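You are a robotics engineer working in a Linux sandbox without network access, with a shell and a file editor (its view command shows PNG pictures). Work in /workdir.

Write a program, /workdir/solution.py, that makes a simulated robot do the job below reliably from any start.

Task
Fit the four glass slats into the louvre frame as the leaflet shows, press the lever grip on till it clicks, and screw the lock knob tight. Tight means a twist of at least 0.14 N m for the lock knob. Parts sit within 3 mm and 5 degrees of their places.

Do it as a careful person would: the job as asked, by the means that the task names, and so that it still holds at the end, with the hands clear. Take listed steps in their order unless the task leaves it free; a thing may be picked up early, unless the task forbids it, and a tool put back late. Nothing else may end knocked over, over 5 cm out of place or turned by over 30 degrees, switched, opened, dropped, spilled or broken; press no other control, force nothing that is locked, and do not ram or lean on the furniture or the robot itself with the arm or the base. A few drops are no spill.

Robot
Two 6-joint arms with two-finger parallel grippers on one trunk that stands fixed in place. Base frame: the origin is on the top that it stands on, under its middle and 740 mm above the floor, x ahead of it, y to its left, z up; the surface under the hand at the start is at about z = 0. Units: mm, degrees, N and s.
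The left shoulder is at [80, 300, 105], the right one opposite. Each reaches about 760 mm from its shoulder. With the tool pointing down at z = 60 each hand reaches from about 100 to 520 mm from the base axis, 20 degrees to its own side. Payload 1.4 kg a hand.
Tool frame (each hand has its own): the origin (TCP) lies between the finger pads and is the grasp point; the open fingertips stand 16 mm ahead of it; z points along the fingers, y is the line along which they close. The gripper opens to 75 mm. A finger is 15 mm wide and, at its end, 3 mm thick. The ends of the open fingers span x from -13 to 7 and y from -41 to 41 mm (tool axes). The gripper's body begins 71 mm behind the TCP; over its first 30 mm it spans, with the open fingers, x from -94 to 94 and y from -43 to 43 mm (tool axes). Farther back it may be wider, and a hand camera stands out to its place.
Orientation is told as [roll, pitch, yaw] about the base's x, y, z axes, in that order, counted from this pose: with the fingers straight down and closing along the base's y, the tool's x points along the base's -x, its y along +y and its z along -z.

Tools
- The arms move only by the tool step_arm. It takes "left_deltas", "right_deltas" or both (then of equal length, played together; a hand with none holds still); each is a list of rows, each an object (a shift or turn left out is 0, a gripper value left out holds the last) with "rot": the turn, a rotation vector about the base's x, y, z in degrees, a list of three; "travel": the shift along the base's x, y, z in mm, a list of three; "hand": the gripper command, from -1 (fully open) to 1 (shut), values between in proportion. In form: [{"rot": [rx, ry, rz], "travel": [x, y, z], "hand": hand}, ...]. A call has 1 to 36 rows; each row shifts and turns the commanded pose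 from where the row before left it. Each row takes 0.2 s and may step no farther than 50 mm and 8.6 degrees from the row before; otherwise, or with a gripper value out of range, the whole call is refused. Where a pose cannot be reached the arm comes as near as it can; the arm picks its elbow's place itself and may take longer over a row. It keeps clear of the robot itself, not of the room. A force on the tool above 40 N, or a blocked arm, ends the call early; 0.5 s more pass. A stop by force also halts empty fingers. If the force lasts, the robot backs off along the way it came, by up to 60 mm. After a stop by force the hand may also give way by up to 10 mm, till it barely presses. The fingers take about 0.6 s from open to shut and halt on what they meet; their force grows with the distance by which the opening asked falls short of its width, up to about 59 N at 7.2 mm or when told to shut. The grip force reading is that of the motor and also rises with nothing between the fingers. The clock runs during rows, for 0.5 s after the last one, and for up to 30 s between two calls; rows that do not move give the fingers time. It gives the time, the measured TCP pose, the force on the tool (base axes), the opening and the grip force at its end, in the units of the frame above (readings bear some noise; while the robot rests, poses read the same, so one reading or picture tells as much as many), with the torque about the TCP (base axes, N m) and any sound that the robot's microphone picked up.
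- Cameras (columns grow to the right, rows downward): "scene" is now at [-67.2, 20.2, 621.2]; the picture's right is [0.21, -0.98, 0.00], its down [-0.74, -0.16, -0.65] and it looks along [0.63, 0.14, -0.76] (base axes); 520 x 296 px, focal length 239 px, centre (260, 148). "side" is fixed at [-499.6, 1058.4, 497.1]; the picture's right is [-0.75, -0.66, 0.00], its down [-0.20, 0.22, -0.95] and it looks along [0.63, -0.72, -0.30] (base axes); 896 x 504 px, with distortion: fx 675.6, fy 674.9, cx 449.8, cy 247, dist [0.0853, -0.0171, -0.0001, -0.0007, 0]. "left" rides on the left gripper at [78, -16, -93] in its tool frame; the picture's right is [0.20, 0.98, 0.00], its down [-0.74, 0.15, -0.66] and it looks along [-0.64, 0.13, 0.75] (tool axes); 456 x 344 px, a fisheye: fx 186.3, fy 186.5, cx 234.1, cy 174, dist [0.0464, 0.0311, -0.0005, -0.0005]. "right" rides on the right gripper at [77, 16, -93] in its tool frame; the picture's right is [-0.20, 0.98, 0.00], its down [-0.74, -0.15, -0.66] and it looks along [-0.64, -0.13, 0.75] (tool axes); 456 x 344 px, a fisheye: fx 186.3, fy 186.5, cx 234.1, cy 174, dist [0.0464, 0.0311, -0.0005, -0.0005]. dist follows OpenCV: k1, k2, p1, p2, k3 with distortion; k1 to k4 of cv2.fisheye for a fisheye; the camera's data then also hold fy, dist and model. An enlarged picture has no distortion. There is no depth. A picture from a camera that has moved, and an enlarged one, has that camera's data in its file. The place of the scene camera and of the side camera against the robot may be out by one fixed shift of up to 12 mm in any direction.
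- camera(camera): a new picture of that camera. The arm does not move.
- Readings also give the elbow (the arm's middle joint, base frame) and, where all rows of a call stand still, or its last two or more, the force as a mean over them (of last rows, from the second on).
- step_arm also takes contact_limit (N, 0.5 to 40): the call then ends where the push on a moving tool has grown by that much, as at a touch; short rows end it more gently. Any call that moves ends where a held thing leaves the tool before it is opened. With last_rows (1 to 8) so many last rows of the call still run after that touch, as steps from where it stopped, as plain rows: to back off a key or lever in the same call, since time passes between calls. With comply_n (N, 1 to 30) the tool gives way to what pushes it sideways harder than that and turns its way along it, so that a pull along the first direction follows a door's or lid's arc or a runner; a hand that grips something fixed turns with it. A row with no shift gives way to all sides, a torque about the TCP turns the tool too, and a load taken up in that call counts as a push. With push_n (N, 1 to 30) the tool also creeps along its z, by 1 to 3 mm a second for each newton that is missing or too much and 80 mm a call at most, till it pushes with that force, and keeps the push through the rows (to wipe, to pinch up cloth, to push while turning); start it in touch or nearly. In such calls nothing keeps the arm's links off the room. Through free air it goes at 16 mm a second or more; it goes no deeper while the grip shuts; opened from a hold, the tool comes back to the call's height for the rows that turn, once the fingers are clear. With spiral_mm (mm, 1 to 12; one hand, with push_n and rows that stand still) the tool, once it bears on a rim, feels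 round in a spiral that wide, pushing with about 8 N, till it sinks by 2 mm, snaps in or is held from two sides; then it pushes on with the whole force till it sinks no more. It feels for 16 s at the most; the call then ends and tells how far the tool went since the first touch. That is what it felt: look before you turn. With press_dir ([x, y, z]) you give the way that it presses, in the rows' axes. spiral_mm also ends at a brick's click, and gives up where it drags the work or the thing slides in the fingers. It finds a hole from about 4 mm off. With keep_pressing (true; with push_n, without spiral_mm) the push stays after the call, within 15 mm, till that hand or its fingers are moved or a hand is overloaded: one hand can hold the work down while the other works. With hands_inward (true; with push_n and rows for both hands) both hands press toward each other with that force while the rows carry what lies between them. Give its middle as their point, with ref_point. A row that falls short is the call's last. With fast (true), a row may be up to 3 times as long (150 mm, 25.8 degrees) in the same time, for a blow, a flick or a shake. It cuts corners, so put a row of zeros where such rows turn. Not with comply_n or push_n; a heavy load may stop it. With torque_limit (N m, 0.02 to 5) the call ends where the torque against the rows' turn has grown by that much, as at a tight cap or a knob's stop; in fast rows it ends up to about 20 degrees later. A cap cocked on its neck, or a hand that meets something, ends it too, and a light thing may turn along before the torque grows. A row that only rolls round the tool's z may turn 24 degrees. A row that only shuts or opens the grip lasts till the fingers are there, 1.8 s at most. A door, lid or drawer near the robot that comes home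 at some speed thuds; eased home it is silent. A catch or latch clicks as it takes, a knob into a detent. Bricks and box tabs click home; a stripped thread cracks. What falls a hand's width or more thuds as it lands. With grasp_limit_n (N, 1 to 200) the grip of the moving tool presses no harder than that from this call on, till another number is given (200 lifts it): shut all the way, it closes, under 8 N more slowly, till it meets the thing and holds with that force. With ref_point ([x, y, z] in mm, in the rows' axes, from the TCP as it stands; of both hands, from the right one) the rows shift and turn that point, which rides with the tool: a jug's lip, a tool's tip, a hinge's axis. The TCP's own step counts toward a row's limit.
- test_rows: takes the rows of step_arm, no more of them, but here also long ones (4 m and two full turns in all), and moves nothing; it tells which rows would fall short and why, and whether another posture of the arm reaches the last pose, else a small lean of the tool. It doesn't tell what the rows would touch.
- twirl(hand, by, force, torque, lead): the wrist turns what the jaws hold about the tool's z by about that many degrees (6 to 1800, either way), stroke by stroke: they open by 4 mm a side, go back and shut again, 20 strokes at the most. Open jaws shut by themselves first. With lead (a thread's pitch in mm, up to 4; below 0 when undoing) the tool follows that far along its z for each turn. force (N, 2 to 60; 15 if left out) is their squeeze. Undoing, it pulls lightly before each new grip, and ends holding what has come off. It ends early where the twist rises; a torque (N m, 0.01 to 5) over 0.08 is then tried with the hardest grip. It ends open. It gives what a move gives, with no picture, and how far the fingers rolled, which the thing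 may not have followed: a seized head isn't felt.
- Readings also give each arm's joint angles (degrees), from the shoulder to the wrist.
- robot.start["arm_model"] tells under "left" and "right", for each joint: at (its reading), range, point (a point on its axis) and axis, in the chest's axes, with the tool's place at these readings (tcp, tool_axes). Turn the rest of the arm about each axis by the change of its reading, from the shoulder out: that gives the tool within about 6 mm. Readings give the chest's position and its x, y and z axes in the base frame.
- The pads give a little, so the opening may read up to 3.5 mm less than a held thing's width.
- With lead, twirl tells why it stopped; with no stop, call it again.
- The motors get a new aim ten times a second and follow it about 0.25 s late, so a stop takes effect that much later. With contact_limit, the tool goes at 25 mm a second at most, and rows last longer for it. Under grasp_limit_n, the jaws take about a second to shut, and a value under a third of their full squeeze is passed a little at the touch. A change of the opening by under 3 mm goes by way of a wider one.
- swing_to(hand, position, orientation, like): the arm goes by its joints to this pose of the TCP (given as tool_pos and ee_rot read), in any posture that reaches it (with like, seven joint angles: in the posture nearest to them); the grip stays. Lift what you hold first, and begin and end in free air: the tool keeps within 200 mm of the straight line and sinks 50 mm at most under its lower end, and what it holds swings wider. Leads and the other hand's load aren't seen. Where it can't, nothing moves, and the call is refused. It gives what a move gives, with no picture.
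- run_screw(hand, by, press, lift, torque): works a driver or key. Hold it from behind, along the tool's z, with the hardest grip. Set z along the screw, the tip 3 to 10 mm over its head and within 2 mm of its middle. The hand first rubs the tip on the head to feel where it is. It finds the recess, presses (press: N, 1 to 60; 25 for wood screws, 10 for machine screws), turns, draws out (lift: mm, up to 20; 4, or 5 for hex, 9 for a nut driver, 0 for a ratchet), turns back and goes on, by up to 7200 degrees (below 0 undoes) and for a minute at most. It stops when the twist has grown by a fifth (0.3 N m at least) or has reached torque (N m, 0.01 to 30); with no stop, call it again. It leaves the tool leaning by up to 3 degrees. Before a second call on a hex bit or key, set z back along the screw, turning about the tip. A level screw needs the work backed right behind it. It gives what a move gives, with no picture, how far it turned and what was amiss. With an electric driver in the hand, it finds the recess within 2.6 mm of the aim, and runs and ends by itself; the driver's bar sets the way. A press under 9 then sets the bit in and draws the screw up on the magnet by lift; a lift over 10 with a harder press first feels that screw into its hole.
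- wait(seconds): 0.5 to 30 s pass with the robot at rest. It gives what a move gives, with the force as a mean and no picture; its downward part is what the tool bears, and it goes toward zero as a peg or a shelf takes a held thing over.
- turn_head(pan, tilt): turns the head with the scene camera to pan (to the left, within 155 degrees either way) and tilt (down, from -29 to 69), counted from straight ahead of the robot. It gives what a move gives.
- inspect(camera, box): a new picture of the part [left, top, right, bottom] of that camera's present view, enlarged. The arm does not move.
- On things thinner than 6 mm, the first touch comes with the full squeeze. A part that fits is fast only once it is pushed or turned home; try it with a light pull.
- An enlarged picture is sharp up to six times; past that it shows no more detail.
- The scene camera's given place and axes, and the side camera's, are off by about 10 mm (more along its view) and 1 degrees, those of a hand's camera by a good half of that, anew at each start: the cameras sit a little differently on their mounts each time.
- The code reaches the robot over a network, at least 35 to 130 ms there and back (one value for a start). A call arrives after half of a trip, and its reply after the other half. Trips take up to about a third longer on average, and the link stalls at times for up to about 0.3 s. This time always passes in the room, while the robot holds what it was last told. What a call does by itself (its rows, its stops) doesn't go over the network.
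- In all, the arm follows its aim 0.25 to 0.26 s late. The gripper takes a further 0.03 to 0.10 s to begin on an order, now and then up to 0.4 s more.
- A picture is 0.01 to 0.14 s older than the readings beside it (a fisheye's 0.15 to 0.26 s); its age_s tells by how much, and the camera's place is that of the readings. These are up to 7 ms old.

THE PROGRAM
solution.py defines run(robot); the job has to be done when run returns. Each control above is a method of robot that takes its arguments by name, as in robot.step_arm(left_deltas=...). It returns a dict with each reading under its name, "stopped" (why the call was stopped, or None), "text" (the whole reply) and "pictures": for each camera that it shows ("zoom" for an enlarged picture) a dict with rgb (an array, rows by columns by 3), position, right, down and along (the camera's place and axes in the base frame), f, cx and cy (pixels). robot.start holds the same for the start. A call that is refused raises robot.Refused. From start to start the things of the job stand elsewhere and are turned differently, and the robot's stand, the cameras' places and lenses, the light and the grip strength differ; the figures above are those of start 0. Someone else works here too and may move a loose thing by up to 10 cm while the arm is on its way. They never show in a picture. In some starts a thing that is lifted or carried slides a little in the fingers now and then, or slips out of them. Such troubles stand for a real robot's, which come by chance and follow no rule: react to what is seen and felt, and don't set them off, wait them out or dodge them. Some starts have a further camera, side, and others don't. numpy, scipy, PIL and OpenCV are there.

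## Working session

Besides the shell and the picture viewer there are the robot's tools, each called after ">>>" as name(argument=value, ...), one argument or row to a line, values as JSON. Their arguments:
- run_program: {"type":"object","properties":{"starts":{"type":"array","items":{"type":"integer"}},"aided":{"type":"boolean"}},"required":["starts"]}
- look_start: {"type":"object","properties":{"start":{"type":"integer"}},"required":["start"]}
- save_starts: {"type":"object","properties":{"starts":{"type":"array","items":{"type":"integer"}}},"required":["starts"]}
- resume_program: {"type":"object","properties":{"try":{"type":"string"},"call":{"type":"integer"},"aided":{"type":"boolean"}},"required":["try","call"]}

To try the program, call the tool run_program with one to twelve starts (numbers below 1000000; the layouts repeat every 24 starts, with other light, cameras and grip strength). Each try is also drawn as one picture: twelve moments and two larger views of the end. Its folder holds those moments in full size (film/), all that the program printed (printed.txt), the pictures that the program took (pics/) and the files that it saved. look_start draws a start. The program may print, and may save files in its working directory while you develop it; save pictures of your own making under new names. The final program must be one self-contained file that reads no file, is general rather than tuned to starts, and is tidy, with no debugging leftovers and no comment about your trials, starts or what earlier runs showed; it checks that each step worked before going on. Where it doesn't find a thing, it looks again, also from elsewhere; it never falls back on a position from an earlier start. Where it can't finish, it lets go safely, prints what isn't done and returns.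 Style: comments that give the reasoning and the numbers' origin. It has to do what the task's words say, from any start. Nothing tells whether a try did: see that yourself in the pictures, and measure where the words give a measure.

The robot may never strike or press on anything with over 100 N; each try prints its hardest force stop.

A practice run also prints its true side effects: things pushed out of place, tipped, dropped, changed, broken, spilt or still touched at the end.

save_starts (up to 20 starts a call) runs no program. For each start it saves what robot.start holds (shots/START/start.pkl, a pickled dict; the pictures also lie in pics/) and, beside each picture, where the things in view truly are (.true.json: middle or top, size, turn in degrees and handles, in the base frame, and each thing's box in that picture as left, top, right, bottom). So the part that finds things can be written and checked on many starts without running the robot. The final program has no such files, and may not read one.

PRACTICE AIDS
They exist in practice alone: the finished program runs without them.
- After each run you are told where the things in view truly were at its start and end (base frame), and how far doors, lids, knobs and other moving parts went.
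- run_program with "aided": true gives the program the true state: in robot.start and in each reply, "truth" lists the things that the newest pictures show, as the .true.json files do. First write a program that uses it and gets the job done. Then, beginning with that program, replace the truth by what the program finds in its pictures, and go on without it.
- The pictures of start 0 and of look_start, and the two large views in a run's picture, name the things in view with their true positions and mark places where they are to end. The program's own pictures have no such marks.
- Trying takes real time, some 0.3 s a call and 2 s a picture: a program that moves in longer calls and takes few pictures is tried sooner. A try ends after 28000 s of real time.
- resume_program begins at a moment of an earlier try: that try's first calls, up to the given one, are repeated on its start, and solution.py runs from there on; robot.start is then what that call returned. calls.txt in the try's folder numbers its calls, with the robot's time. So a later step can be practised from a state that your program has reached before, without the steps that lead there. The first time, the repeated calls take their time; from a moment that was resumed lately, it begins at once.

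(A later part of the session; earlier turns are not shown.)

```bash
cd /workdir; wc -l src/*; cat src/75_fallen.py; cat src/70_slats.py
```

```text
  185 src/10_geometry.py
  109 src/20_shapes.py
  255 src/30_vision.py
   64 src/40_chain.py
  308 src/50_arm.py
   98 src/60_bench.py
  203 src/70_slats.py
   41 src/75_fallen.py
  135 src/80_finding.py
  200 src/82_fetching.py
  146 src/84_fastening.py
   83 src/90_run.py
 1827 total
# ---------------------------------------------------------------- a slat that has fallen

class Greens:
    """The rays of a view with their votes: for a slat where it is green for no known reason, else against."""

    def __init__(self, view, scenery):
        pixels = np.mgrid[0:view.size[0]:4, 0:view.size[1]:4].reshape(2, -1).T
        pixels = pixels[view.shows(pixels)]
        self.eye, rays = view.at[:3, 3], view.rays(pixels) @ view.at[:3, :3].T
        index, free = first_hit(scenery, self.eye, rays)
        known = np.array([solid.material == "glass" for solid in scenery] + [False])[index]
        green = tint(cv2.blur(view.rgb, (3, 3))[pixels[:, 1], pixels[:, 0]])[:, 0] < -0.12  # glass -0.4, grey 0
        votes = np.where(green, 1.0 - known, -0.7)
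        useful = (votes != 0) & (rays[:, 2] < -0.3)  # flatter rays leave the bench
        self.rays, self.free, self.votes = (np.float32(values[useful]) for values in (rays, free, votes))

    def count(self, poses):
        """The sum of the votes of those rays that would meet a slat, for each of its poses."""
        axes = np.float32(poses[:, :3, :3].transpose(2, 0, 1))
        eye, rays = (axes * np.float32(self.eye - poses[:, :3, 3])).sum(-1, keepdims=True), axes @ self.rays.T
        reach = -eye[1] / (rays[1] + 1e-9)
        inside = [abs(eye[k] + reach * rays[k]) < SLAT_HALF[k] for k in (0, 2)]
        return (inside[0] & inside[1] & (reach > 0) & (reach < self.free)) @ self.votes


def best_voted(greens, y):
    """The slat pose with most votes, and their number. Clouds of poses narrow down from several attitudes."""
    random, found = np.random.default_rng(0), []
    for attitude in (0 * X, 45 * X, -45 * X, 90 * X, 120 * unit(X + Y + Z)):
        middle, cover = np.r_[0, y, 55, 0, 0, 0], spread((50, 100, 20), (22, 12, 15))
        for _ in range(18):
            steps = random.multivariate_normal(middle, cover, 200, check_valid="ignore")
            poses = np.array([pose(R, p) for R, p in zip(rot(steps[:, 3:]) @ rot(attitude), steps[:, :3])])
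            votes = sum(green.count(poses) for green in greens)
            best = steps[votes.argsort()[-16:]]
            cover = 0.4 * cover + 0.6 * (best - middle).T @ (best - middle) / len(best)
            middle = best.mean(0)
        found.append((poses[votes.argmax()], votes.max()))
    return max(found, key=lambda entry: entry[1])


# ---------------------------------------------------------------- slats

SLAT_OPENING = 28  # leaves 11 mm to the slat and 13 mm to its neighbours in the rack
LOWER_CORNERS = np.array([[-1, 0, -1], [1, 0, -1]]) * SLAT_HALF
ENTRY = CHANNEL_TOP - CHANNEL_FLOOR  # how far a slat goes down in its channels
BITES = (26, 18)  # the TCP goes this far under the slat's top edge; the deeper hold is the safer


def seat_of(slot):
    return shift([0, slot, CHANNEL_FLOOR + SLAT_HALF[2]])


def over_edge(slat, tool):
    """How far the tool has to rise for its fingertips to clear the slat's top edge by 12 mm."""
    return slat[2, 3] + SLAT_HALF[2] + 16 + 12 - tool[2, 3]


def plan_slat(bench, name, places):
    """The arm and the grasp (the tool in the slat's axes) that serve all these places of a slat.

    The grasp lies just so far off the middle that the camera sees the slat's near end. More lean
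    brings the wrist nearer, and is used to keep the elbow bent: a stretched arm is less exact.
    """
    plans = []
    for arm in bench.arms:
        choices = np.array(list(itertools.product(range(-60, -19, 10), range(15, 66, 5), (0, 180), BITES)))
        grasps = np.array([turn(Z * yaw) @ tool_pose([x, 0, SLAT_HALF[2] - bite], lean)
                           for x, lean, yaw, bite in choices])
        q = np.array([arm.joints_for(place @ grasps) for place in places])
        stretch = np.maximum(60 - (q[..., 2].min(0) - arm.chain.low[2]), 0)
        x, lean, _, bite = choices.T
        cramp = np.maximum(9 - arm.leeway(q[-1]), 0)  # a slat that has slid in the fingers needs more room
        costs = abs(x + 16 + 0.5 * lean) + 0.7 * abs(lean - 25) + 0.04 * stretch ** 2 + 0.5 * cramp ** 2 - 0.4 * bite
        usable = arm.leeway(q).min(0) > 0
        plans += [(cost, arm, grasp) for cost, grasp in zip(costs[usable], grasps[usable])]
    for _, arm, grasp in sorted(plans, key=lambda plan: plan[0]):
        hull, poses = arm.hull(SLAT_OPENING), np.array(places) @ grasp
        if min(*clearance(hull, grasp, SLAT), *clearance(hull, poses, bench.obstacles(name))) > 3.5:
            log("plan", arm.side, grasp[0, 3], angle(grasp[:3, 2], -Z), arm.joints_for(np.array(places) @ grasp)[:, 2], arm.spare(np.array(places) @ grasp), 50 - grasp[2, 3])  # DBG
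            return arm, grasp
    raise Trouble("no arm reaches both the slat and its channels")


def share_of_glass(view, T, others):
    """How much of what would be seen of a slat at T is green."""
    points = apply(T, np.mgrid[-0.9:0.9:13j, 0:1, -0.9:0.9:9j].reshape(3, -1).T * SLAT_HALF)
    eye, pixels = view.at[:3, 3], view.pixels(points)
    free = view.shows(pixels) & (first_hit(others, eye, unit(points - eye))[1] > norm(points - eye, axis=1))
    columns, rows = pixels[free].round().astype(int).T
    return (tint(view.rgb[rows, columns])[:, 0] < 0.1).sum() / max(free.sum(), 5)


def see_slat(view, others, guess, pivot, tries):
    """The pose of a slat near the guess, or None.

    It is taken to shift and turn with the pose pivot. tries: pairs of a nudge of that to start from and a prior.
    """
    body, best, found = moved(SLAT, inv(pivot) @ guess), 0.55, None
    for step, prior in tries:
        fit = Fit([view], body, nudge(pivot, step), prior, others, 3)
        T = fit.T @ inv(pivot) @ guess
        log("slat", step_between(guess, T), fit.support, fit.count, share_of_glass(view, T, others), T[:3, 3], true_of("glass slat", T[:3, 3]))  # DBG
        if fit.support > best and fit.count > 30 and share_of_glass(view, T, others) > 0.6:
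            best, found = fit.support + 0.04, T  # a later, wilder try has to be clearly better
        if best > 0.9:
            break
    return found


def see_standing_slat(bench, arm, place, name):
    """A slat in a groove or in channels. It has 2 mm of play along them, and may lean by 4 degrees."""
    tries = [(np.r_[0, 0, up, lean, 0, 0], spread((2, 0.7, 1.5 + up / 2), (1.5, 0.3 + up / 10, 0.4)))
             for up, lean in ((0, 0), (0, 3), (0, -3), (10, 0), (30, 0))]
    view = bench.look(arm)
    return see_slat(view, bench.scenery(arm, name), place, raised(place, -SLAT_HALF[2]), tries)


def see_held_slat(bench, arm):
    """Look at the frame and at the slat in the fingers, and note how it is held."""
    if arm.width < 1:
        raise Trouble("the slat has left the fingers")
    view = bench.look(arm)
    # The pads keep it in their plane, but within that it may have slid down and swung.
    down = -arm.tool[2, :3] * [1, 0, 1]
    tries = [(np.zeros(6), spread((2, 0.4, 2), (0.7, 1.5, 0.6)))]
    tries += [(np.r_[down * slide, 0, swing, 0], spread((6, 0.5, 6), (1, 5, 1)))
              for slide, swing in ((0, 0), (8, 0), (-6, 0), (18, 0), (6, 12), (6, -12), (6, 28), (6, -28))]
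    slat = see_slat(view, bench.scenery(arm), arm.tool @ arm.held, arm.tool, tries)
    if slat is None:
        raise Trouble("the slat is not seen in the fingers")
    arm.held = inv(arm.tool) @ slat


def grasp_slat(bench, name, places):
    """Take hold of the slat that stands at the first of the places; gives the arm, or None if no slat is there."""
    arm, grasp = plan_slat(bench, name, places)
    while not arm.calibrated:
        bench.ready(arm)
        arm, grasp = plan_slat(bench, name, places)
    bench.ready(arm)
    arm.open(SLAT_OPENING)
    hover = over_edge(np.eye(4), grasp)
    arm.travel(raised(places[0] @ grasp, hover + 6), bench.obstacles())
    arm.settle(raised(places[0] @ grasp, hover), within=3)
    slat = see_standing_slat(bench, arm, places[0], name)
    if slat is None:
        return None
    slat = raised(shift(apply(slat, -Z * SLAT_HALF[2])), SLAT_HALF[2])  # the closing fingers set it upright
    arm.settle(raised(slat @ grasp, hover), within=3)
    arm.settle(slat @ grasp, within=1.5)
    arm.shut()
    log("width", arm.width, arm.reply[arm.side + "_grip_force"])  # DBG
    if not 1 < arm.width < 8:
        raise Trouble("the fingers have not shut on the slat")
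    arm.hold(SLAT, inv(arm.tool) @ slat, SLAT_WEIGHT)
    return arm


def ease_down(arm, force):
    """Bear down, and give way to all other sides, till the tool sinks no more."""
    for _ in range(12):
        before = arm.tool[2, 3]
        arm.bear(force=-Z * force)
        if before - arm.tool[2, 3] < 1.5:
            return


def set_in(bench, arm, place, depth):
    """Carry the slat over channels or a groove of that depth, line it up and lower it to their floor."""
    arm.travel(raised(place, depth + 20) @ inv(arm.held), bench.obstacles())
    # If it meets the rim although it looks lined up, the look errs: then it is tried a little aside.
    for aside in ((0, 0), (0, 0), (2.5, 0), (-2.5, 0), (0, 1.5), (0, -1.5), (0, 3), (0, -3)):
        target = shift([*aside, 0]) @ place
        for height in (12, 7, 7, 7, 7):
            above = raised(target, depth + height)
            arm.settle(above @ inv(arm.held), within=0.9 if height == 7 else 3)
            see_held_slat(bench, arm)
            off = apply(arm.tool @ arm.held, LOWER_CORNERS) - apply(above, LOWER_CORNERS)
            log("off", *off)  # DBG
            if height == 7 and abs(off[:, :2]).max() < 1.2 and np.ptp(off[:, 2]) < 3:
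                break
        for height in [*np.arange(depth - 10, 8, -19), 0]:
            if arm.creep(raised(target, height) @ inv(arm.held), dwell=3)[2] > 6:
                break
        ease_down(arm, 5)
        if (arm.tool @ arm.held)[2, 3] > place[2, 3] + 6:
            with contextlib.suppress(Trouble):  # deep in the frame, its rail may hide the slat
                see_held_slat(bench, arm)  # it may be down all the same, having slid in the fingers
        if apply(inv(place) @ arm.tool @ arm.held, LOWER_CORNERS)[:, 2].max() + SLAT_HALF[2] < depth / 2:
            return
        arm.creep(raised(target, depth + 12) @ inv(arm.held), pace=4, dwell=0)
    raise Trouble("the slat does not go in")


def release(arm, width, height):
    """Take the strain out of the arm, open and rise."""
    arm.hold()
    with contextlib.suppress(Trouble):
        arm.bear()
    arm.open(width)
    arm.rise(height)


def leave_slat(arm, place):
    release(arm, SLAT_OPENING, over_edge(place, arm.tool) + 6)


def take_slat(bench, slot):
    """Lift the nearest slat out of the rack, with the arm that can take it to that slot."""
    while bench.racked:
        groove, seat = max(bench.racked), seat_of(slot)
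        bench.source = GROOVES[groove]
        places = [bench.source, raised(bench.source, 46), raised(seat, ENTRY + 20), seat]
        arm = grasp_slat(bench, groove, places) or grasp_slat(bench, groove, places)
        del bench.racked[groove]
        if arm is not None:
            arm.creep(raised(arm.goal, 40), pace=4, dwell=0)
            return see_held_slat(bench, arm)
    bench.racked = dict(GROOVES)  # the next try looks into every groove again
    raise Trouble("no slat is seen in the rack")


def fit_slat(bench, slot):
    seat = seat_of(slot)
    if slot not in bench.fitted:
        if not (bench.busy and bench.busy.body):
            take_slat(bench, slot)
        set_in(bench, bench.busy, seat, ENTRY)
        bench.fitted[slot] = moved(SLAT, seat)
        leave_slat(bench.busy, seat)
    for force in (8, 12, 16):
        slat = see_standing_slat(bench, bench.busy, seat, slot) if bench.busy else None
        if slat is not None and slat[2, 3] - seat[2, 3] < 3:
            return
        arm = grasp_slat(bench, slot, [seat if slat is None else slat, seat])
        if arm is None:
            del bench.fitted[slot]
            raise Trouble("the slat is not seen in its channels")
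        ease_down(arm, force)
        leave_slat(arm, arm.tool @ arm.held)
    raise Trouble("the slat sticks in its channels")
```

```bash
cd /workdir; cat src/60_bench.py src/90_run.py; cat dev/drop.py dev/exp12.py dev/build.py
```

```text
# ---------------------------------------------------------------- the bench

class Bench:
    """Both arms, and what is known to stand where."""

    def __init__(self, robot):
        self.robot = robot
        self.arms = [Arm(robot, side) for side in ("left", "right")]
        self.racked = dict(GROOVES)  # those that are taken to have a slat
        self.fitted = {}  # slot or part: its solids in the frame
        self.loose = {}  # part: the pose at which it was last seen
        self.source = None  # the pose from which the thing in the hand was taken
        self.busy = None  # the arm that is out of its parking place

    def things(self, but=None):
        """Everything but the frame itself and one part or slat (named by the y of its groove or slot)."""
        solids = [SLAT[0].moved(T) for y, T in self.racked.items() if y != but]
        solids += [solid for name, body in self.fitted.items() if name != but for solid in body]
        solids += [solid for part, T in self.loose.items() if part != but for solid in moved(part.body, T)]
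        return FITTINGS + [TABLE] + solids

    def obstacles(self, but=None):
        shoulders = [lathe("vague", [(55, 0), (55, 160)], apply(arm.base, arm.chain.points[0]), 8) for arm in self.arms]
        return FRAME + [GROUND, LEAFLET] + shoulders + self.things(but)

    def scenery(self, arm, but=None):
        return FRAME + self.things(but) + arm.hand()

    @staticmethod
    def parking(arm):
        """Turned to its own side, 200 mm over the table, with the elbow out of the other arm's way."""
        return np.array([-58.0, 4, 80, 84, 90, 0])

    def begin(self):
        for arm in self.arms:
            # A hand may start low among the parts. Straight up it gets only with some lean.
            wrist = apply(arm.goal, [-44, 0, 0]) - arm.chain.points[0]
            outward = turn(20 * unit(np.cross(wrist, Z)), arm.goal[:3, 3])
            arm.move(shift(Z * max(195 - arm.goal[2, 3], 0)) @ outward @ arm.goal)
            arm.travel(self.parking(arm), [GROUND.moved(shift(Z * 140))])
        self.take_bearings()

    def take_bearings(self):
        self.park()
        base = self.find_frame()
        for arm in self.arms:
            arm.stand_at(base)
        self.loose = {}

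    def find_frame(self):
        """The base in frame axes, to about 20 mm, from the head camera."""
        body = FRAME + [SLAT[0].moved(T) for T in self.racked.values()]
        for pan, tilt in ((12, 52), (-15, 52), (40, 52), (0, 40), (-40, 52)):
            self.robot.turn_head(pan=pan, tilt=tilt)
            view = View(self.robot.camera(camera="scene")["pictures"]["scene"])
            view.at = view.told
            for guess in frame_guesses(view):
                for prior in (spread(14, (1, 1, 4)), spread(5, 1)):
                    fit = Fit([view], body, guess, prior, moved(FITTINGS + [TABLE], guess), 3)
                    guess = fit.T
                log("frame", guess[:3, 3], fit.support)  # DBG
                if fit.support > 0.7 and fit.count > 100:
                    return inv(pose(rot(Z * rotvec(guess[:3, :3])[2]), guess[:3, 3] * [1, 1, 0]))
        raise Trouble("the louvre frame is not in sight")

    def park(self):
        if self.busy:
            self.busy.travel(self.parking(self.busy), self.obstacles())
            self.busy = None

    def ready(self, arm):
        if self.busy is not arm:
            self.park()
            self.busy = arm
        if not arm.calibrated:
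            self.calibrate(arm)

    def calibrate(self, arm):
        """Measure the camera's mount, then the joints' offsets from several views of the frame."""
        arm.find_mount()
        heading, seen = arm.facing([0, -50, 0]), 0
        for swing, shoulder, bend, tilt, roll in ((0, -10, 75, 90, 0), (-10, 5, 70, 105, 25), (10, -15, 80, 78, -20),
                                                  (-15, 0, 60, 90, 0), (15, 10, 70, 90, 15), (0, -20, 60, 90, -30)):
            arm.travel(np.array([heading + swing, shoulder, 82 - shoulder, bend, tilt, roll]), self.obstacles())
            seen += arm.look(FRAME, self.things()) is not None
            if seen == 3:
                arm.calibrated = True
                return
        raise Trouble(f"the {arm.side} camera does not recognise the frame")

    def look(self, arm):
        """A picture that tells the arm anew where it is. Slats that are in make up for what they hide."""
        slats = [solid for slot in SLOTS for solid in self.fitted.get(slot, [])]
        others = self.things() + moved(arm.body, arm.tool @ arm.held)
        return (arm.look(FRAME + slats, [solid for solid in others if solid not in slats])
                or arm.look(FRAME, others) or arm.picture())


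# ---------------------------------------------------------------- the job

def empty_hand(bench, arm):
    """Put what the hand holds back where it was taken from."""
    if arm.body is SLAT:
        set_in(bench, arm, bench.source, RACK_TOP - BOARD_TOP)
        leave_slat(arm, bench.source)
        bench.racked[bench.source[1, 3]] = bench.source
    else:
        set_down(bench, arm, GRIP if arm.body is GRIP.body else KNOB, bench.source)


def find_lost(bench, arm, body, last):
    """See whether a thing that left the fingers at the pose last has dropped into a place made for it."""
    if body is SLAT:
        name = min(RACK + SLOTS, key=lambda y: abs(y - last[1, 3]))
        place = GROOVES.get(name, seat_of(name))
        if name not in {**bench.racked, **bench.fitted} and see_standing_slat(bench, arm, place, name) is not None:
            if name in SLOTS:
                bench.fitted[name] = moved(SLAT, place)
            else:
                bench.racked[name] = place
        return
    part = GRIP if body is GRIP.body else KNOB
    if norm(last[:2, 3] - part.seat[:2, 3]) < 15:
        see_on_post(bench, arm, part, 5)
    else:
        look_for(bench, arm, part, bench.look(arm))


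def recover(bench):
    """After trouble, get the busy hand empty and clear of the work."""
    arm = bench.busy
    if arm is None:
        return
    if arm.body and arm.width > 1:
        return empty_hand(bench, arm)
    body, last = arm.body, arm.tool @ arm.held
    release(arm, np.clip(arm.width + 12, SLAT_OPENING, opening_for(KNOB)), HOVER)
    if body:
        find_lost(bench, arm, body, last)


def attempt(bench, step, *details):
    """Tells whether the step worked."""
    try:
        step(bench, *details)
        return True
    except (Trouble, ValueError, cv2.error) as trouble:  # a useless picture may also upset the numerics
        print("Trouble:", trouble)
        log("TROUBLE", step.__name__, repr(trouble))  # DBG
        return False


def persist(bench, step, *details):
    """Try a step up to six times; tells whether it worked."""
    for count in range(1, 7):
        if attempt(bench, step, *details):
            return True
        clear = attempt(bench, recover) or attempt(bench, recover)
        if clear and count in (2, 4):
            attempt(bench, Bench.take_bearings)  # the frame itself may have been moved
    return False


def stand_back(bench):
    """Park with an empty hand. What can't be put back is lowered till something bears it."""
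    arm = bench.busy
    if arm and arm.body:
        ease_down(arm, 4)
        release(arm, arm.width + 20, HOVER)
    bench.park()


def run(robot):
    bench = Bench(robot)
    steps = [(f"slat {number}", fit_slat, slot) for number, slot in enumerate(SLOTS, 1)]
    steps += [("the lever grip", fit_grip), ("the lock knob", fit_knob)]
    if persist(bench, Bench.begin):
        while steps and persist(bench, *steps[0][1:]):
            steps.pop(0)
    persist(bench, stand_back)
    print("Not done: " + ", ".join(step[0] for step in steps) if steps else "The louvre is assembled.")

# ---- practice only: let a slat go in mid-carry
_D = {}
_play0, _take0, _run0 = Arm.play, take_slat, run
def _play(self, path, tremble=False):
    if self.body is SLAT and not tremble and _D.get('armed'):
        _D['armed'] = False
        P = self.tool_at(path)[:, :3, 3]
        far = np.r_[0, np.cumsum(norm(np.diff(P, axis=0), axis=1))]
        n = int(np.searchsorted(far, min(_D['far'], 0.85 * far[-1])))
        rows, send = [], self.send
        self.send = lambda r, **k: rows.extend(dict(x) for x in r)
        _play0(self, path[:n + 2])
        del self.send
        rows[-4]['hand'] = 1 - 9 / 37.5
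        for s in range(0, len(rows), 36): self.send(rows[s:s + 36])
        self.shut()
        log('DROP', _D['k'], far[n], self.tool[:3, 3])
        _D['dropped'] = True
        raise Trouble('dropped on purpose')
    _play0(self, path, tremble)
Arm.play = _play
def take_slat(bench, slot):
    _take0(bench, slot)
    if SLOTS.index(slot) == _D['k'] and not _D.get('dropped'): _D['armed'] = True
def _slats():
    F = np.array(_S['truth']['louvre frame']['centre']) * [1, 1, 0]
    return [(np.array(x['centre']) - F, x['tilt'], x['yaw']) for x in _S['all'] if x['name'] == 'glass slat']
def _seed(robot):
    rng = np.random.default_rng(int(np.asarray(robot.start['pictures']['scene']['rgb'], float).mean() * 3) + int(robot.start['left_tool_pos'][0] * 10))
    _D.update(k=int(rng.integers(4)), far=rng.uniform(30, 230))
def run(robot):
    _seed(robot)
    bench = Bench(robot); bench.begin()
    for slot in SLOTS:
        if not attempt(bench, fit_slat, slot): break
    arm = bench.busy; last = arm.tool[:3, 3]
    release(arm, 75, 45)
    views = []
    for swing, shoulder, bend, tilt, roll in ((0, -10, 75, 90, 0), (-18, -5, 72, 112, 0), (18, -5, 72, 68, 0), (0, 12, 80, 90, 0)):
        arm.travel(np.array([arm.facing([0, last[1], 0]) + swing, shoulder, 82 - shoulder, bend, tilt, roll]), bench.obstacles())
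        views.append(bench.look(arm).__dict__)
    bench.park(); robot.camera(camera='scene')
    S = _slats()
    pickle.dump(dict(views=views, k=_D['k'], slats=S, side=arm.side, last=last), open('views.pkl', 'wb'))
    log('LANDED', _D['k'], arm.side, last.round(), [s for s in S if abs(s[0][2] - 72) > 1 or min(abs(s[0][1] - np.array(SLOTS))) > 3].__repr__())
import glob,sys,re,time,shutil
s=''.join(open(f).read() for f in sorted(glob.glob('/workdir/src/*.py')))
if 'final' in sys.argv: s=''.join(l for l in s.splitlines(True) if '# DBG' not in l)
else:
    for f in sys.argv[1:]: s+='\n'+open(f).read()
    s+=open('/workdir/dev/harness.py').read()
compile(s,'s','exec');open('/workdir/solution.py','w').write(s)
n=max(int(d.split('/')[-1][:3]) for d in glob.glob('/workdir/runs/[0-9]*'))+1
open('/workdir/dev/versions/%03d.py'%n,'w').write(s);print('built for run',n,len(s.splitlines()),'lines')
```

```bash
cd /workdir; mv src/75_fallen.py dev/75_fallen.py; cat src/10_geometry.py src/20_shapes.py
```

```text
"""Assemble the louvre vent: four glass slats, the lever grip and the lock knob.

The arms' readings are some millimetres and degrees off, so every fine move is
steered by the hand camera. Each thing is modelled as a few convex solids whose
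outlines are fitted to the edges in a picture. The frame's outline tells where
the camera is, the fingers' where the tool is, and a part's how it lies or is
held. Units: mm, degrees, N.

Unless said otherwise, poses are in "frame axes": the origin lies on the table
under the middle of the louvre frame, x runs along the slats away from the lever,
y to the left of that and z up.
"""
import contextlib
import itertools

import cv2
import numpy as np
from scipy.ndimage import gaussian_filter1d
from scipy.optimize import least_squares
from scipy.spatial import ConvexHull
from scipy.spatial.transform import Rotation


class Trouble(Exception):
    """A step did not work out; the text says what was seen or felt."""


class Shortfall(Trouble):
    """The robot went only as far as it could without meeting itself."""


# ---------------------------------------------------------------- geometry

X, Y, Z = np.eye(3)
DOWN = np.diag([-1.0, 1.0, -1.0])  # the tool's axes at roll = pitch = yaw = 0
norm = np.linalg.norm


def unit(v):
    return v / (norm(v, axis=-1, keepdims=True) + 1e-12)


def rot(vector):
    return Rotation.from_rotvec(np.array(vector, float), degrees=True).as_matrix()


def rotvec(R):
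    return Rotation.from_matrix(R).as_rotvec(degrees=True)


def angle(a, b):
    return np.degrees(np.arccos(np.clip(unit(a) @ unit(b), -1, 1)))


def heading_of(v):
    return np.degrees(np.arctan2(v[1], v[0]))


def pose(R=np.eye(3), p=(0, 0, 0)):
    T = np.eye(4)
    T[:3, :3], T[:3, 3] = R, p
    return T


def shift(p):
    return pose(p=p)


def raised(T, mm):
    return shift(Z * mm) @ T


def turn(vector, about=np.zeros(3)):
    R = rot(vector)
    return pose(R, about - R @ about)


def inv(T):
    return pose(T[:3, :3].T, -T[:3, :3].T @ T[:3, 3])


def apply(T, points):
    return np.asarray(points, float) @ T[:3, :3].T + T[:3, 3]


def nudge(T, step):
    """T shifted by step[:3] and turned by step[3:], in its own axes."""
    return T @ pose(rot(step[3:]), step[:3])


def step_between(A, B):
    D = inv(A) @ B
    return np.r_[D[:3, 3], rotvec(D[:3, :3])]


def least_turn(a, b):
    """The rotation vector that takes direction a to direction b."""
    return unit(np.cross(a, b)) * angle(a, b)


def tool_pose(p, lean=0.0, yaw=0.0):
    """The tool at p, its fingers leaning from straight down toward the heading yaw."""
    return pose(rot(Z * yaw) @ rot(-Y * lean) @ DOWN, p)


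def spread(mm, degrees):
    """The covariance of the six steps of nudge(), from their standard deviations."""
    return np.diag(np.r_[np.broadcast_to(mm, 3), np.broadcast_to(degrees, 3)] ** 2.0)


class Solid:
    """A convex body: its face planes, and its edges with the two faces that meet at each."""

    def __init__(self, material, planes, edges, faces):
        self.material, self.planes, self.edges, self.faces = material, planes, edges, faces

    def moved(self, T):
        return Solid(self.material, self.planes @ inv(T), apply(T, self.edges), self.faces)

    def distance(self, points):
        """How far the points lie outside; less than the truth beside edges."""
        flat = self.planes[:, :3] @ np.reshape(points, (-1, 3)).T + self.planes[:, 3:]
        return flat.max(0).reshape(np.shape(points)[:-1])

    def silhouette(self, eye):
        facing = self.planes @ np.r_[eye, 1] > 0
        return self.edges[facing[self.faces[:, 0]] != facing[self.faces[:, 1]]]

    def hit(self, eye, rays):
        """How far each ray goes till it enters; infinite where it misses."""
        slope = self.planes[:, :3] @ rays.T + 1e-12
        reach = -(self.planes @ np.r_[eye, 1])[:, None] / slope
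        enter = np.where(slope < 0, reach, -np.inf).max(0)
        leave = np.where(slope > 0, reach, np.inf).min(0)
        return np.where((enter < leave) & (enter > 0), enter, np.inf)


def convex(material, corners):
    hull = ConvexHull(corners)
    planes, face = np.unique(hull.equations.round(6) + 0.0, axis=0, return_inverse=True)
    edges, faces = [], []
    for a, others in enumerate(hull.neighbors):
        for k, b in enumerate(others):
            if face[a] < face[b]:
                edges.append(hull.points[np.delete(hull.simplices[a], k)])
                faces.append((face[a], face[b]))
    return Solid(material, planes, np.array(edges), np.array(faces))


def block(material, xs, ys, zs):
    return convex(material, list(itertools.product(xs, ys, zs)))


def lathe(material, profile, at=(0, 0), sides=32):
    """A round body about a vertical axis, from (radius, z) pairs."""
    ring = np.arange(sides) * 2 * np.pi / sides
    return convex(material, [(at[0] + r * np.cos(a), at[1] + r * np.sin(a), z)
                             for r, z in profile for a in ring])


def moved(solids, T):
    return [solid.moved(T) for solid in solids]


def wireframe(solids, spacing=12):
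    """Points along all edges, to test for clearance."""
    points = [np.linspace(a, b, int(norm(b - a) / spacing) + 2) for solid in solids for a, b in solid.edges]
    points = np.vstack(points)
    return points[np.unique((points / 4).round(), axis=0, return_index=True)[1]]


def clearance(points, poses, solids):
    """For each pose the least distance of the points that it carries from the solids."""
    poses = np.reshape(poses, (-1, 4, 4))
    placed = points @ poses[:, :3, :3].swapaxes(1, 2) + poses[:, None, :3, 3]
    return np.min([solid.distance(placed).min(1) for solid in solids], 0)


def first_hit(solids, eye, rays):
    """For each ray the index of the solid that it meets first (-1: none), and how far off."""
    reach = np.array([solid.hit(eye, rays) for solid in solids])
    nearest = reach.min(0)
    return np.where(np.isfinite(nearest), reach.argmin(0), -1), nearest


# ---------------------------------------------------------------- shapes
# The kit's dimensions, measured by triangulation in enlarged pictures (to about 0.3 mm).

BOARD_TOP = 12.0
BOARD_X, BOARD_Y = (-150, 190), (-410, 310)
SLOTS = (133.5, 44.5, -44.5, -133.5)  # y of the channel pairs, in the leaflet's order
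RACK = (-250.0, -293.0, -336.0, -379.0)  # y of the grooves in which the slats wait
CHANNEL_TOP, CHANNEL_FLOOR, RACK_TOP = 105.5, 22.0, 34.0
SLAT_HALF = np.array([95.0, 2.5, 50.0])
GROOVES = {y: shift([0, y, BOARD_TOP + SLAT_HALF[2]]) for y in RACK}  # the poses of slats in the rack
SLAT_WEIGHT = 2.33  # 95 cm3 of glass at 2.5 g/cm3
PIN_FOOT, PIN_LENGTH = np.array([-101.1, 0.0, 100.0]), 24.0
STUD_FOOT, STUD_LENGTH = np.array([-113.2, -89.0, 85.0]), 12.0


def both_sides(low, high):
    return (low, high), (-high, -low)


def frame_solids():
    solids = [block("board", BOARD_X, BOARD_Y, (0, BOARD_TOP))]
    solids += [block("red", xs, (-195.7, 195.7), (12, 81)) for xs in both_sides(104.3, 121.8)]
    solids += [block("red", (-104.3, 104.3), ys, (12, 81)) for ys in both_sides(180.8, 195.7)]
    solids += [block("metal", xs, (-180.8, 180.8), (42, 79.5)) for xs in both_sides(100, 104.3)]
    solids += [block("metal", xs, (y - 6.1, y + 6.1), (17.5, CHANNEL_TOP))
               for xs in both_sides(83, 100.5) for y in SLOTS]
    solids += [lathe("metal", [(9, 96), (9, 100)], PIN_FOOT, 24),
               lathe("metal", [(4, 100), (4, 122), (2.9, 124)], PIN_FOOT, 16),
               lathe("metal", [(9, 82), (9, 85)], STUD_FOOT, 24),
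               lathe("metal", [(3, 85), (3, 96), (2, 97)], STUD_FOOT, 16)]
    return solids


def board_fittings():
    """Rack, corner blocks, lever stem and a peg: they hide edges, but have too little contrast to be fitted."""
    solids = [block("vague", (-103, 103), (y - 9, y + 9), (12, RACK_TOP)) for y in RACK]
    solids += [block("vague", xs, ys, (12, 25))
               for xs in both_sides(95, 136) for ys in both_sides(168, 210)]
    solids += [block("vague", (-106, -96), (-8, 8), (40, 96)), lathe("vague", [(3, 12), (3, 26)], (40, 265), 8)]
    return solids


FRAME, FITTINGS = frame_solids(), board_fittings()
TABLE = block("table", (-260, 230), (-470, 520), (-10, 0))
# The leaflet leans back behind the board; all along that side is kept clear.
LEAFLET = convex("vague", [(x, y, z) for x, z in ((195, 0), (275, 275), (450, 275), (450, 0)) for y in (-400, 260)])
GROUND = block("table", (-2000, 2000), (-2000, 2000), (-1000, 0))
SLAT = [block("glass", *np.c_[-SLAT_HALF, SLAT_HALF])]


class Part:
    """A round part that goes on a post. Its origin is its middle, and z points away from its hole's mouth."""

    def __init__(self, name, body, marks, tilts, post_foot, post_length):
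        self.name, self.body, self.tilts = name, body, tilts  # tilts: those at which it can rest
        self.looks = body + marks  # marks are thin discs: the faces and holes that show as edges
        self.corners = [np.unique(solid.edges.reshape(-1, 3), axis=0) for solid in body]
        self.radius, _, self.half = np.vstack(self.corners).max(0)
        self.seat, self.post_length = shift(post_foot + Z * self.half), post_length

    def height(self, R):
        """Of its middle over what it rests on."""
        return -(np.vstack(self.corners) @ R[2]).min()

    def span(self, direction):
        """The opening of fingers that close on it about along that direction: they square it."""
        return 2 * (self.half if abs(direction[2]) > 0.7 else self.radius)


def disc(material, radius, z):
    return lathe(material, [(radius, z - 0.02), (radius, z + 0.02)])


GRIP = Part("lever grip", [lathe("black", [(10, -20), (10, 16), (6, 20)])],
            [disc("hole", 5.3, -20)], (0, 90), PIN_FOOT, PIN_LENGTH)
KNOB = Part("lock knob", [lathe("brass", [(8, -9), (8, -3)]), lathe("brass", [(13.8, -3), (13.8, 9)])],
            [disc("brass face", 13.8, 9), disc("hole", 3.3, 9.04), disc("hole", 3.9, -9)],
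            (0, 46, 65, 90, 180), STUD_FOOT, STUD_LENGTH)

# A finger in sections from its tip back, fitted to its outline at several openings:
# z, rear x, front x, then y (from the pad outward) of the inner face, the outer face at
# the rear and the outer face at the front.
FINGER = [(16.0, -5.2, 5.5, 0.0, 1.6, 2.65),
          (7.8, -13.55, 5.65, 0.0, 2.0, 4.1),
          (-11.6, -27.5, 5.95, 0.0, 2.5, 7.4),
          (-51.8, -68.5, 6.15, 3.9, 6.0, 24.05)]


def finger_solids(side, sections=FINGER):
    rings = [[(rear, side * inner, z), (front, side * inner, z),
              (rear, side * out_rear, z), (front, side * out_front, z)]
             for z, rear, front, inner, out_rear, out_front in sections]
    return [convex("finger", a + b) for a, b in zip(rings, rings[1:])]


FINGERS = {side: finger_solids(side) for side in (-1, 1)}
FINGER_ENDS = [(x, 0, 16) for x in (-13, 7)]  # from the data sheet: what meets a surface first
PALM = block("finger", (-94, 8), (-43, 43), (-101, -62))
WRIST = block("finger", (-76, -12), (-32, 32), (-200, -101))


def fingers(width):
    return [s.moved(shift(Y * side * width / 2)) for side in (-1, 1) for s in FINGERS[side]]


def knuckles(width):
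    return [block("finger", (-82, 6.2), ys, (-66, -51.8)) for ys in both_sides(width / 2 + 4, width / 2 + 25)]
```

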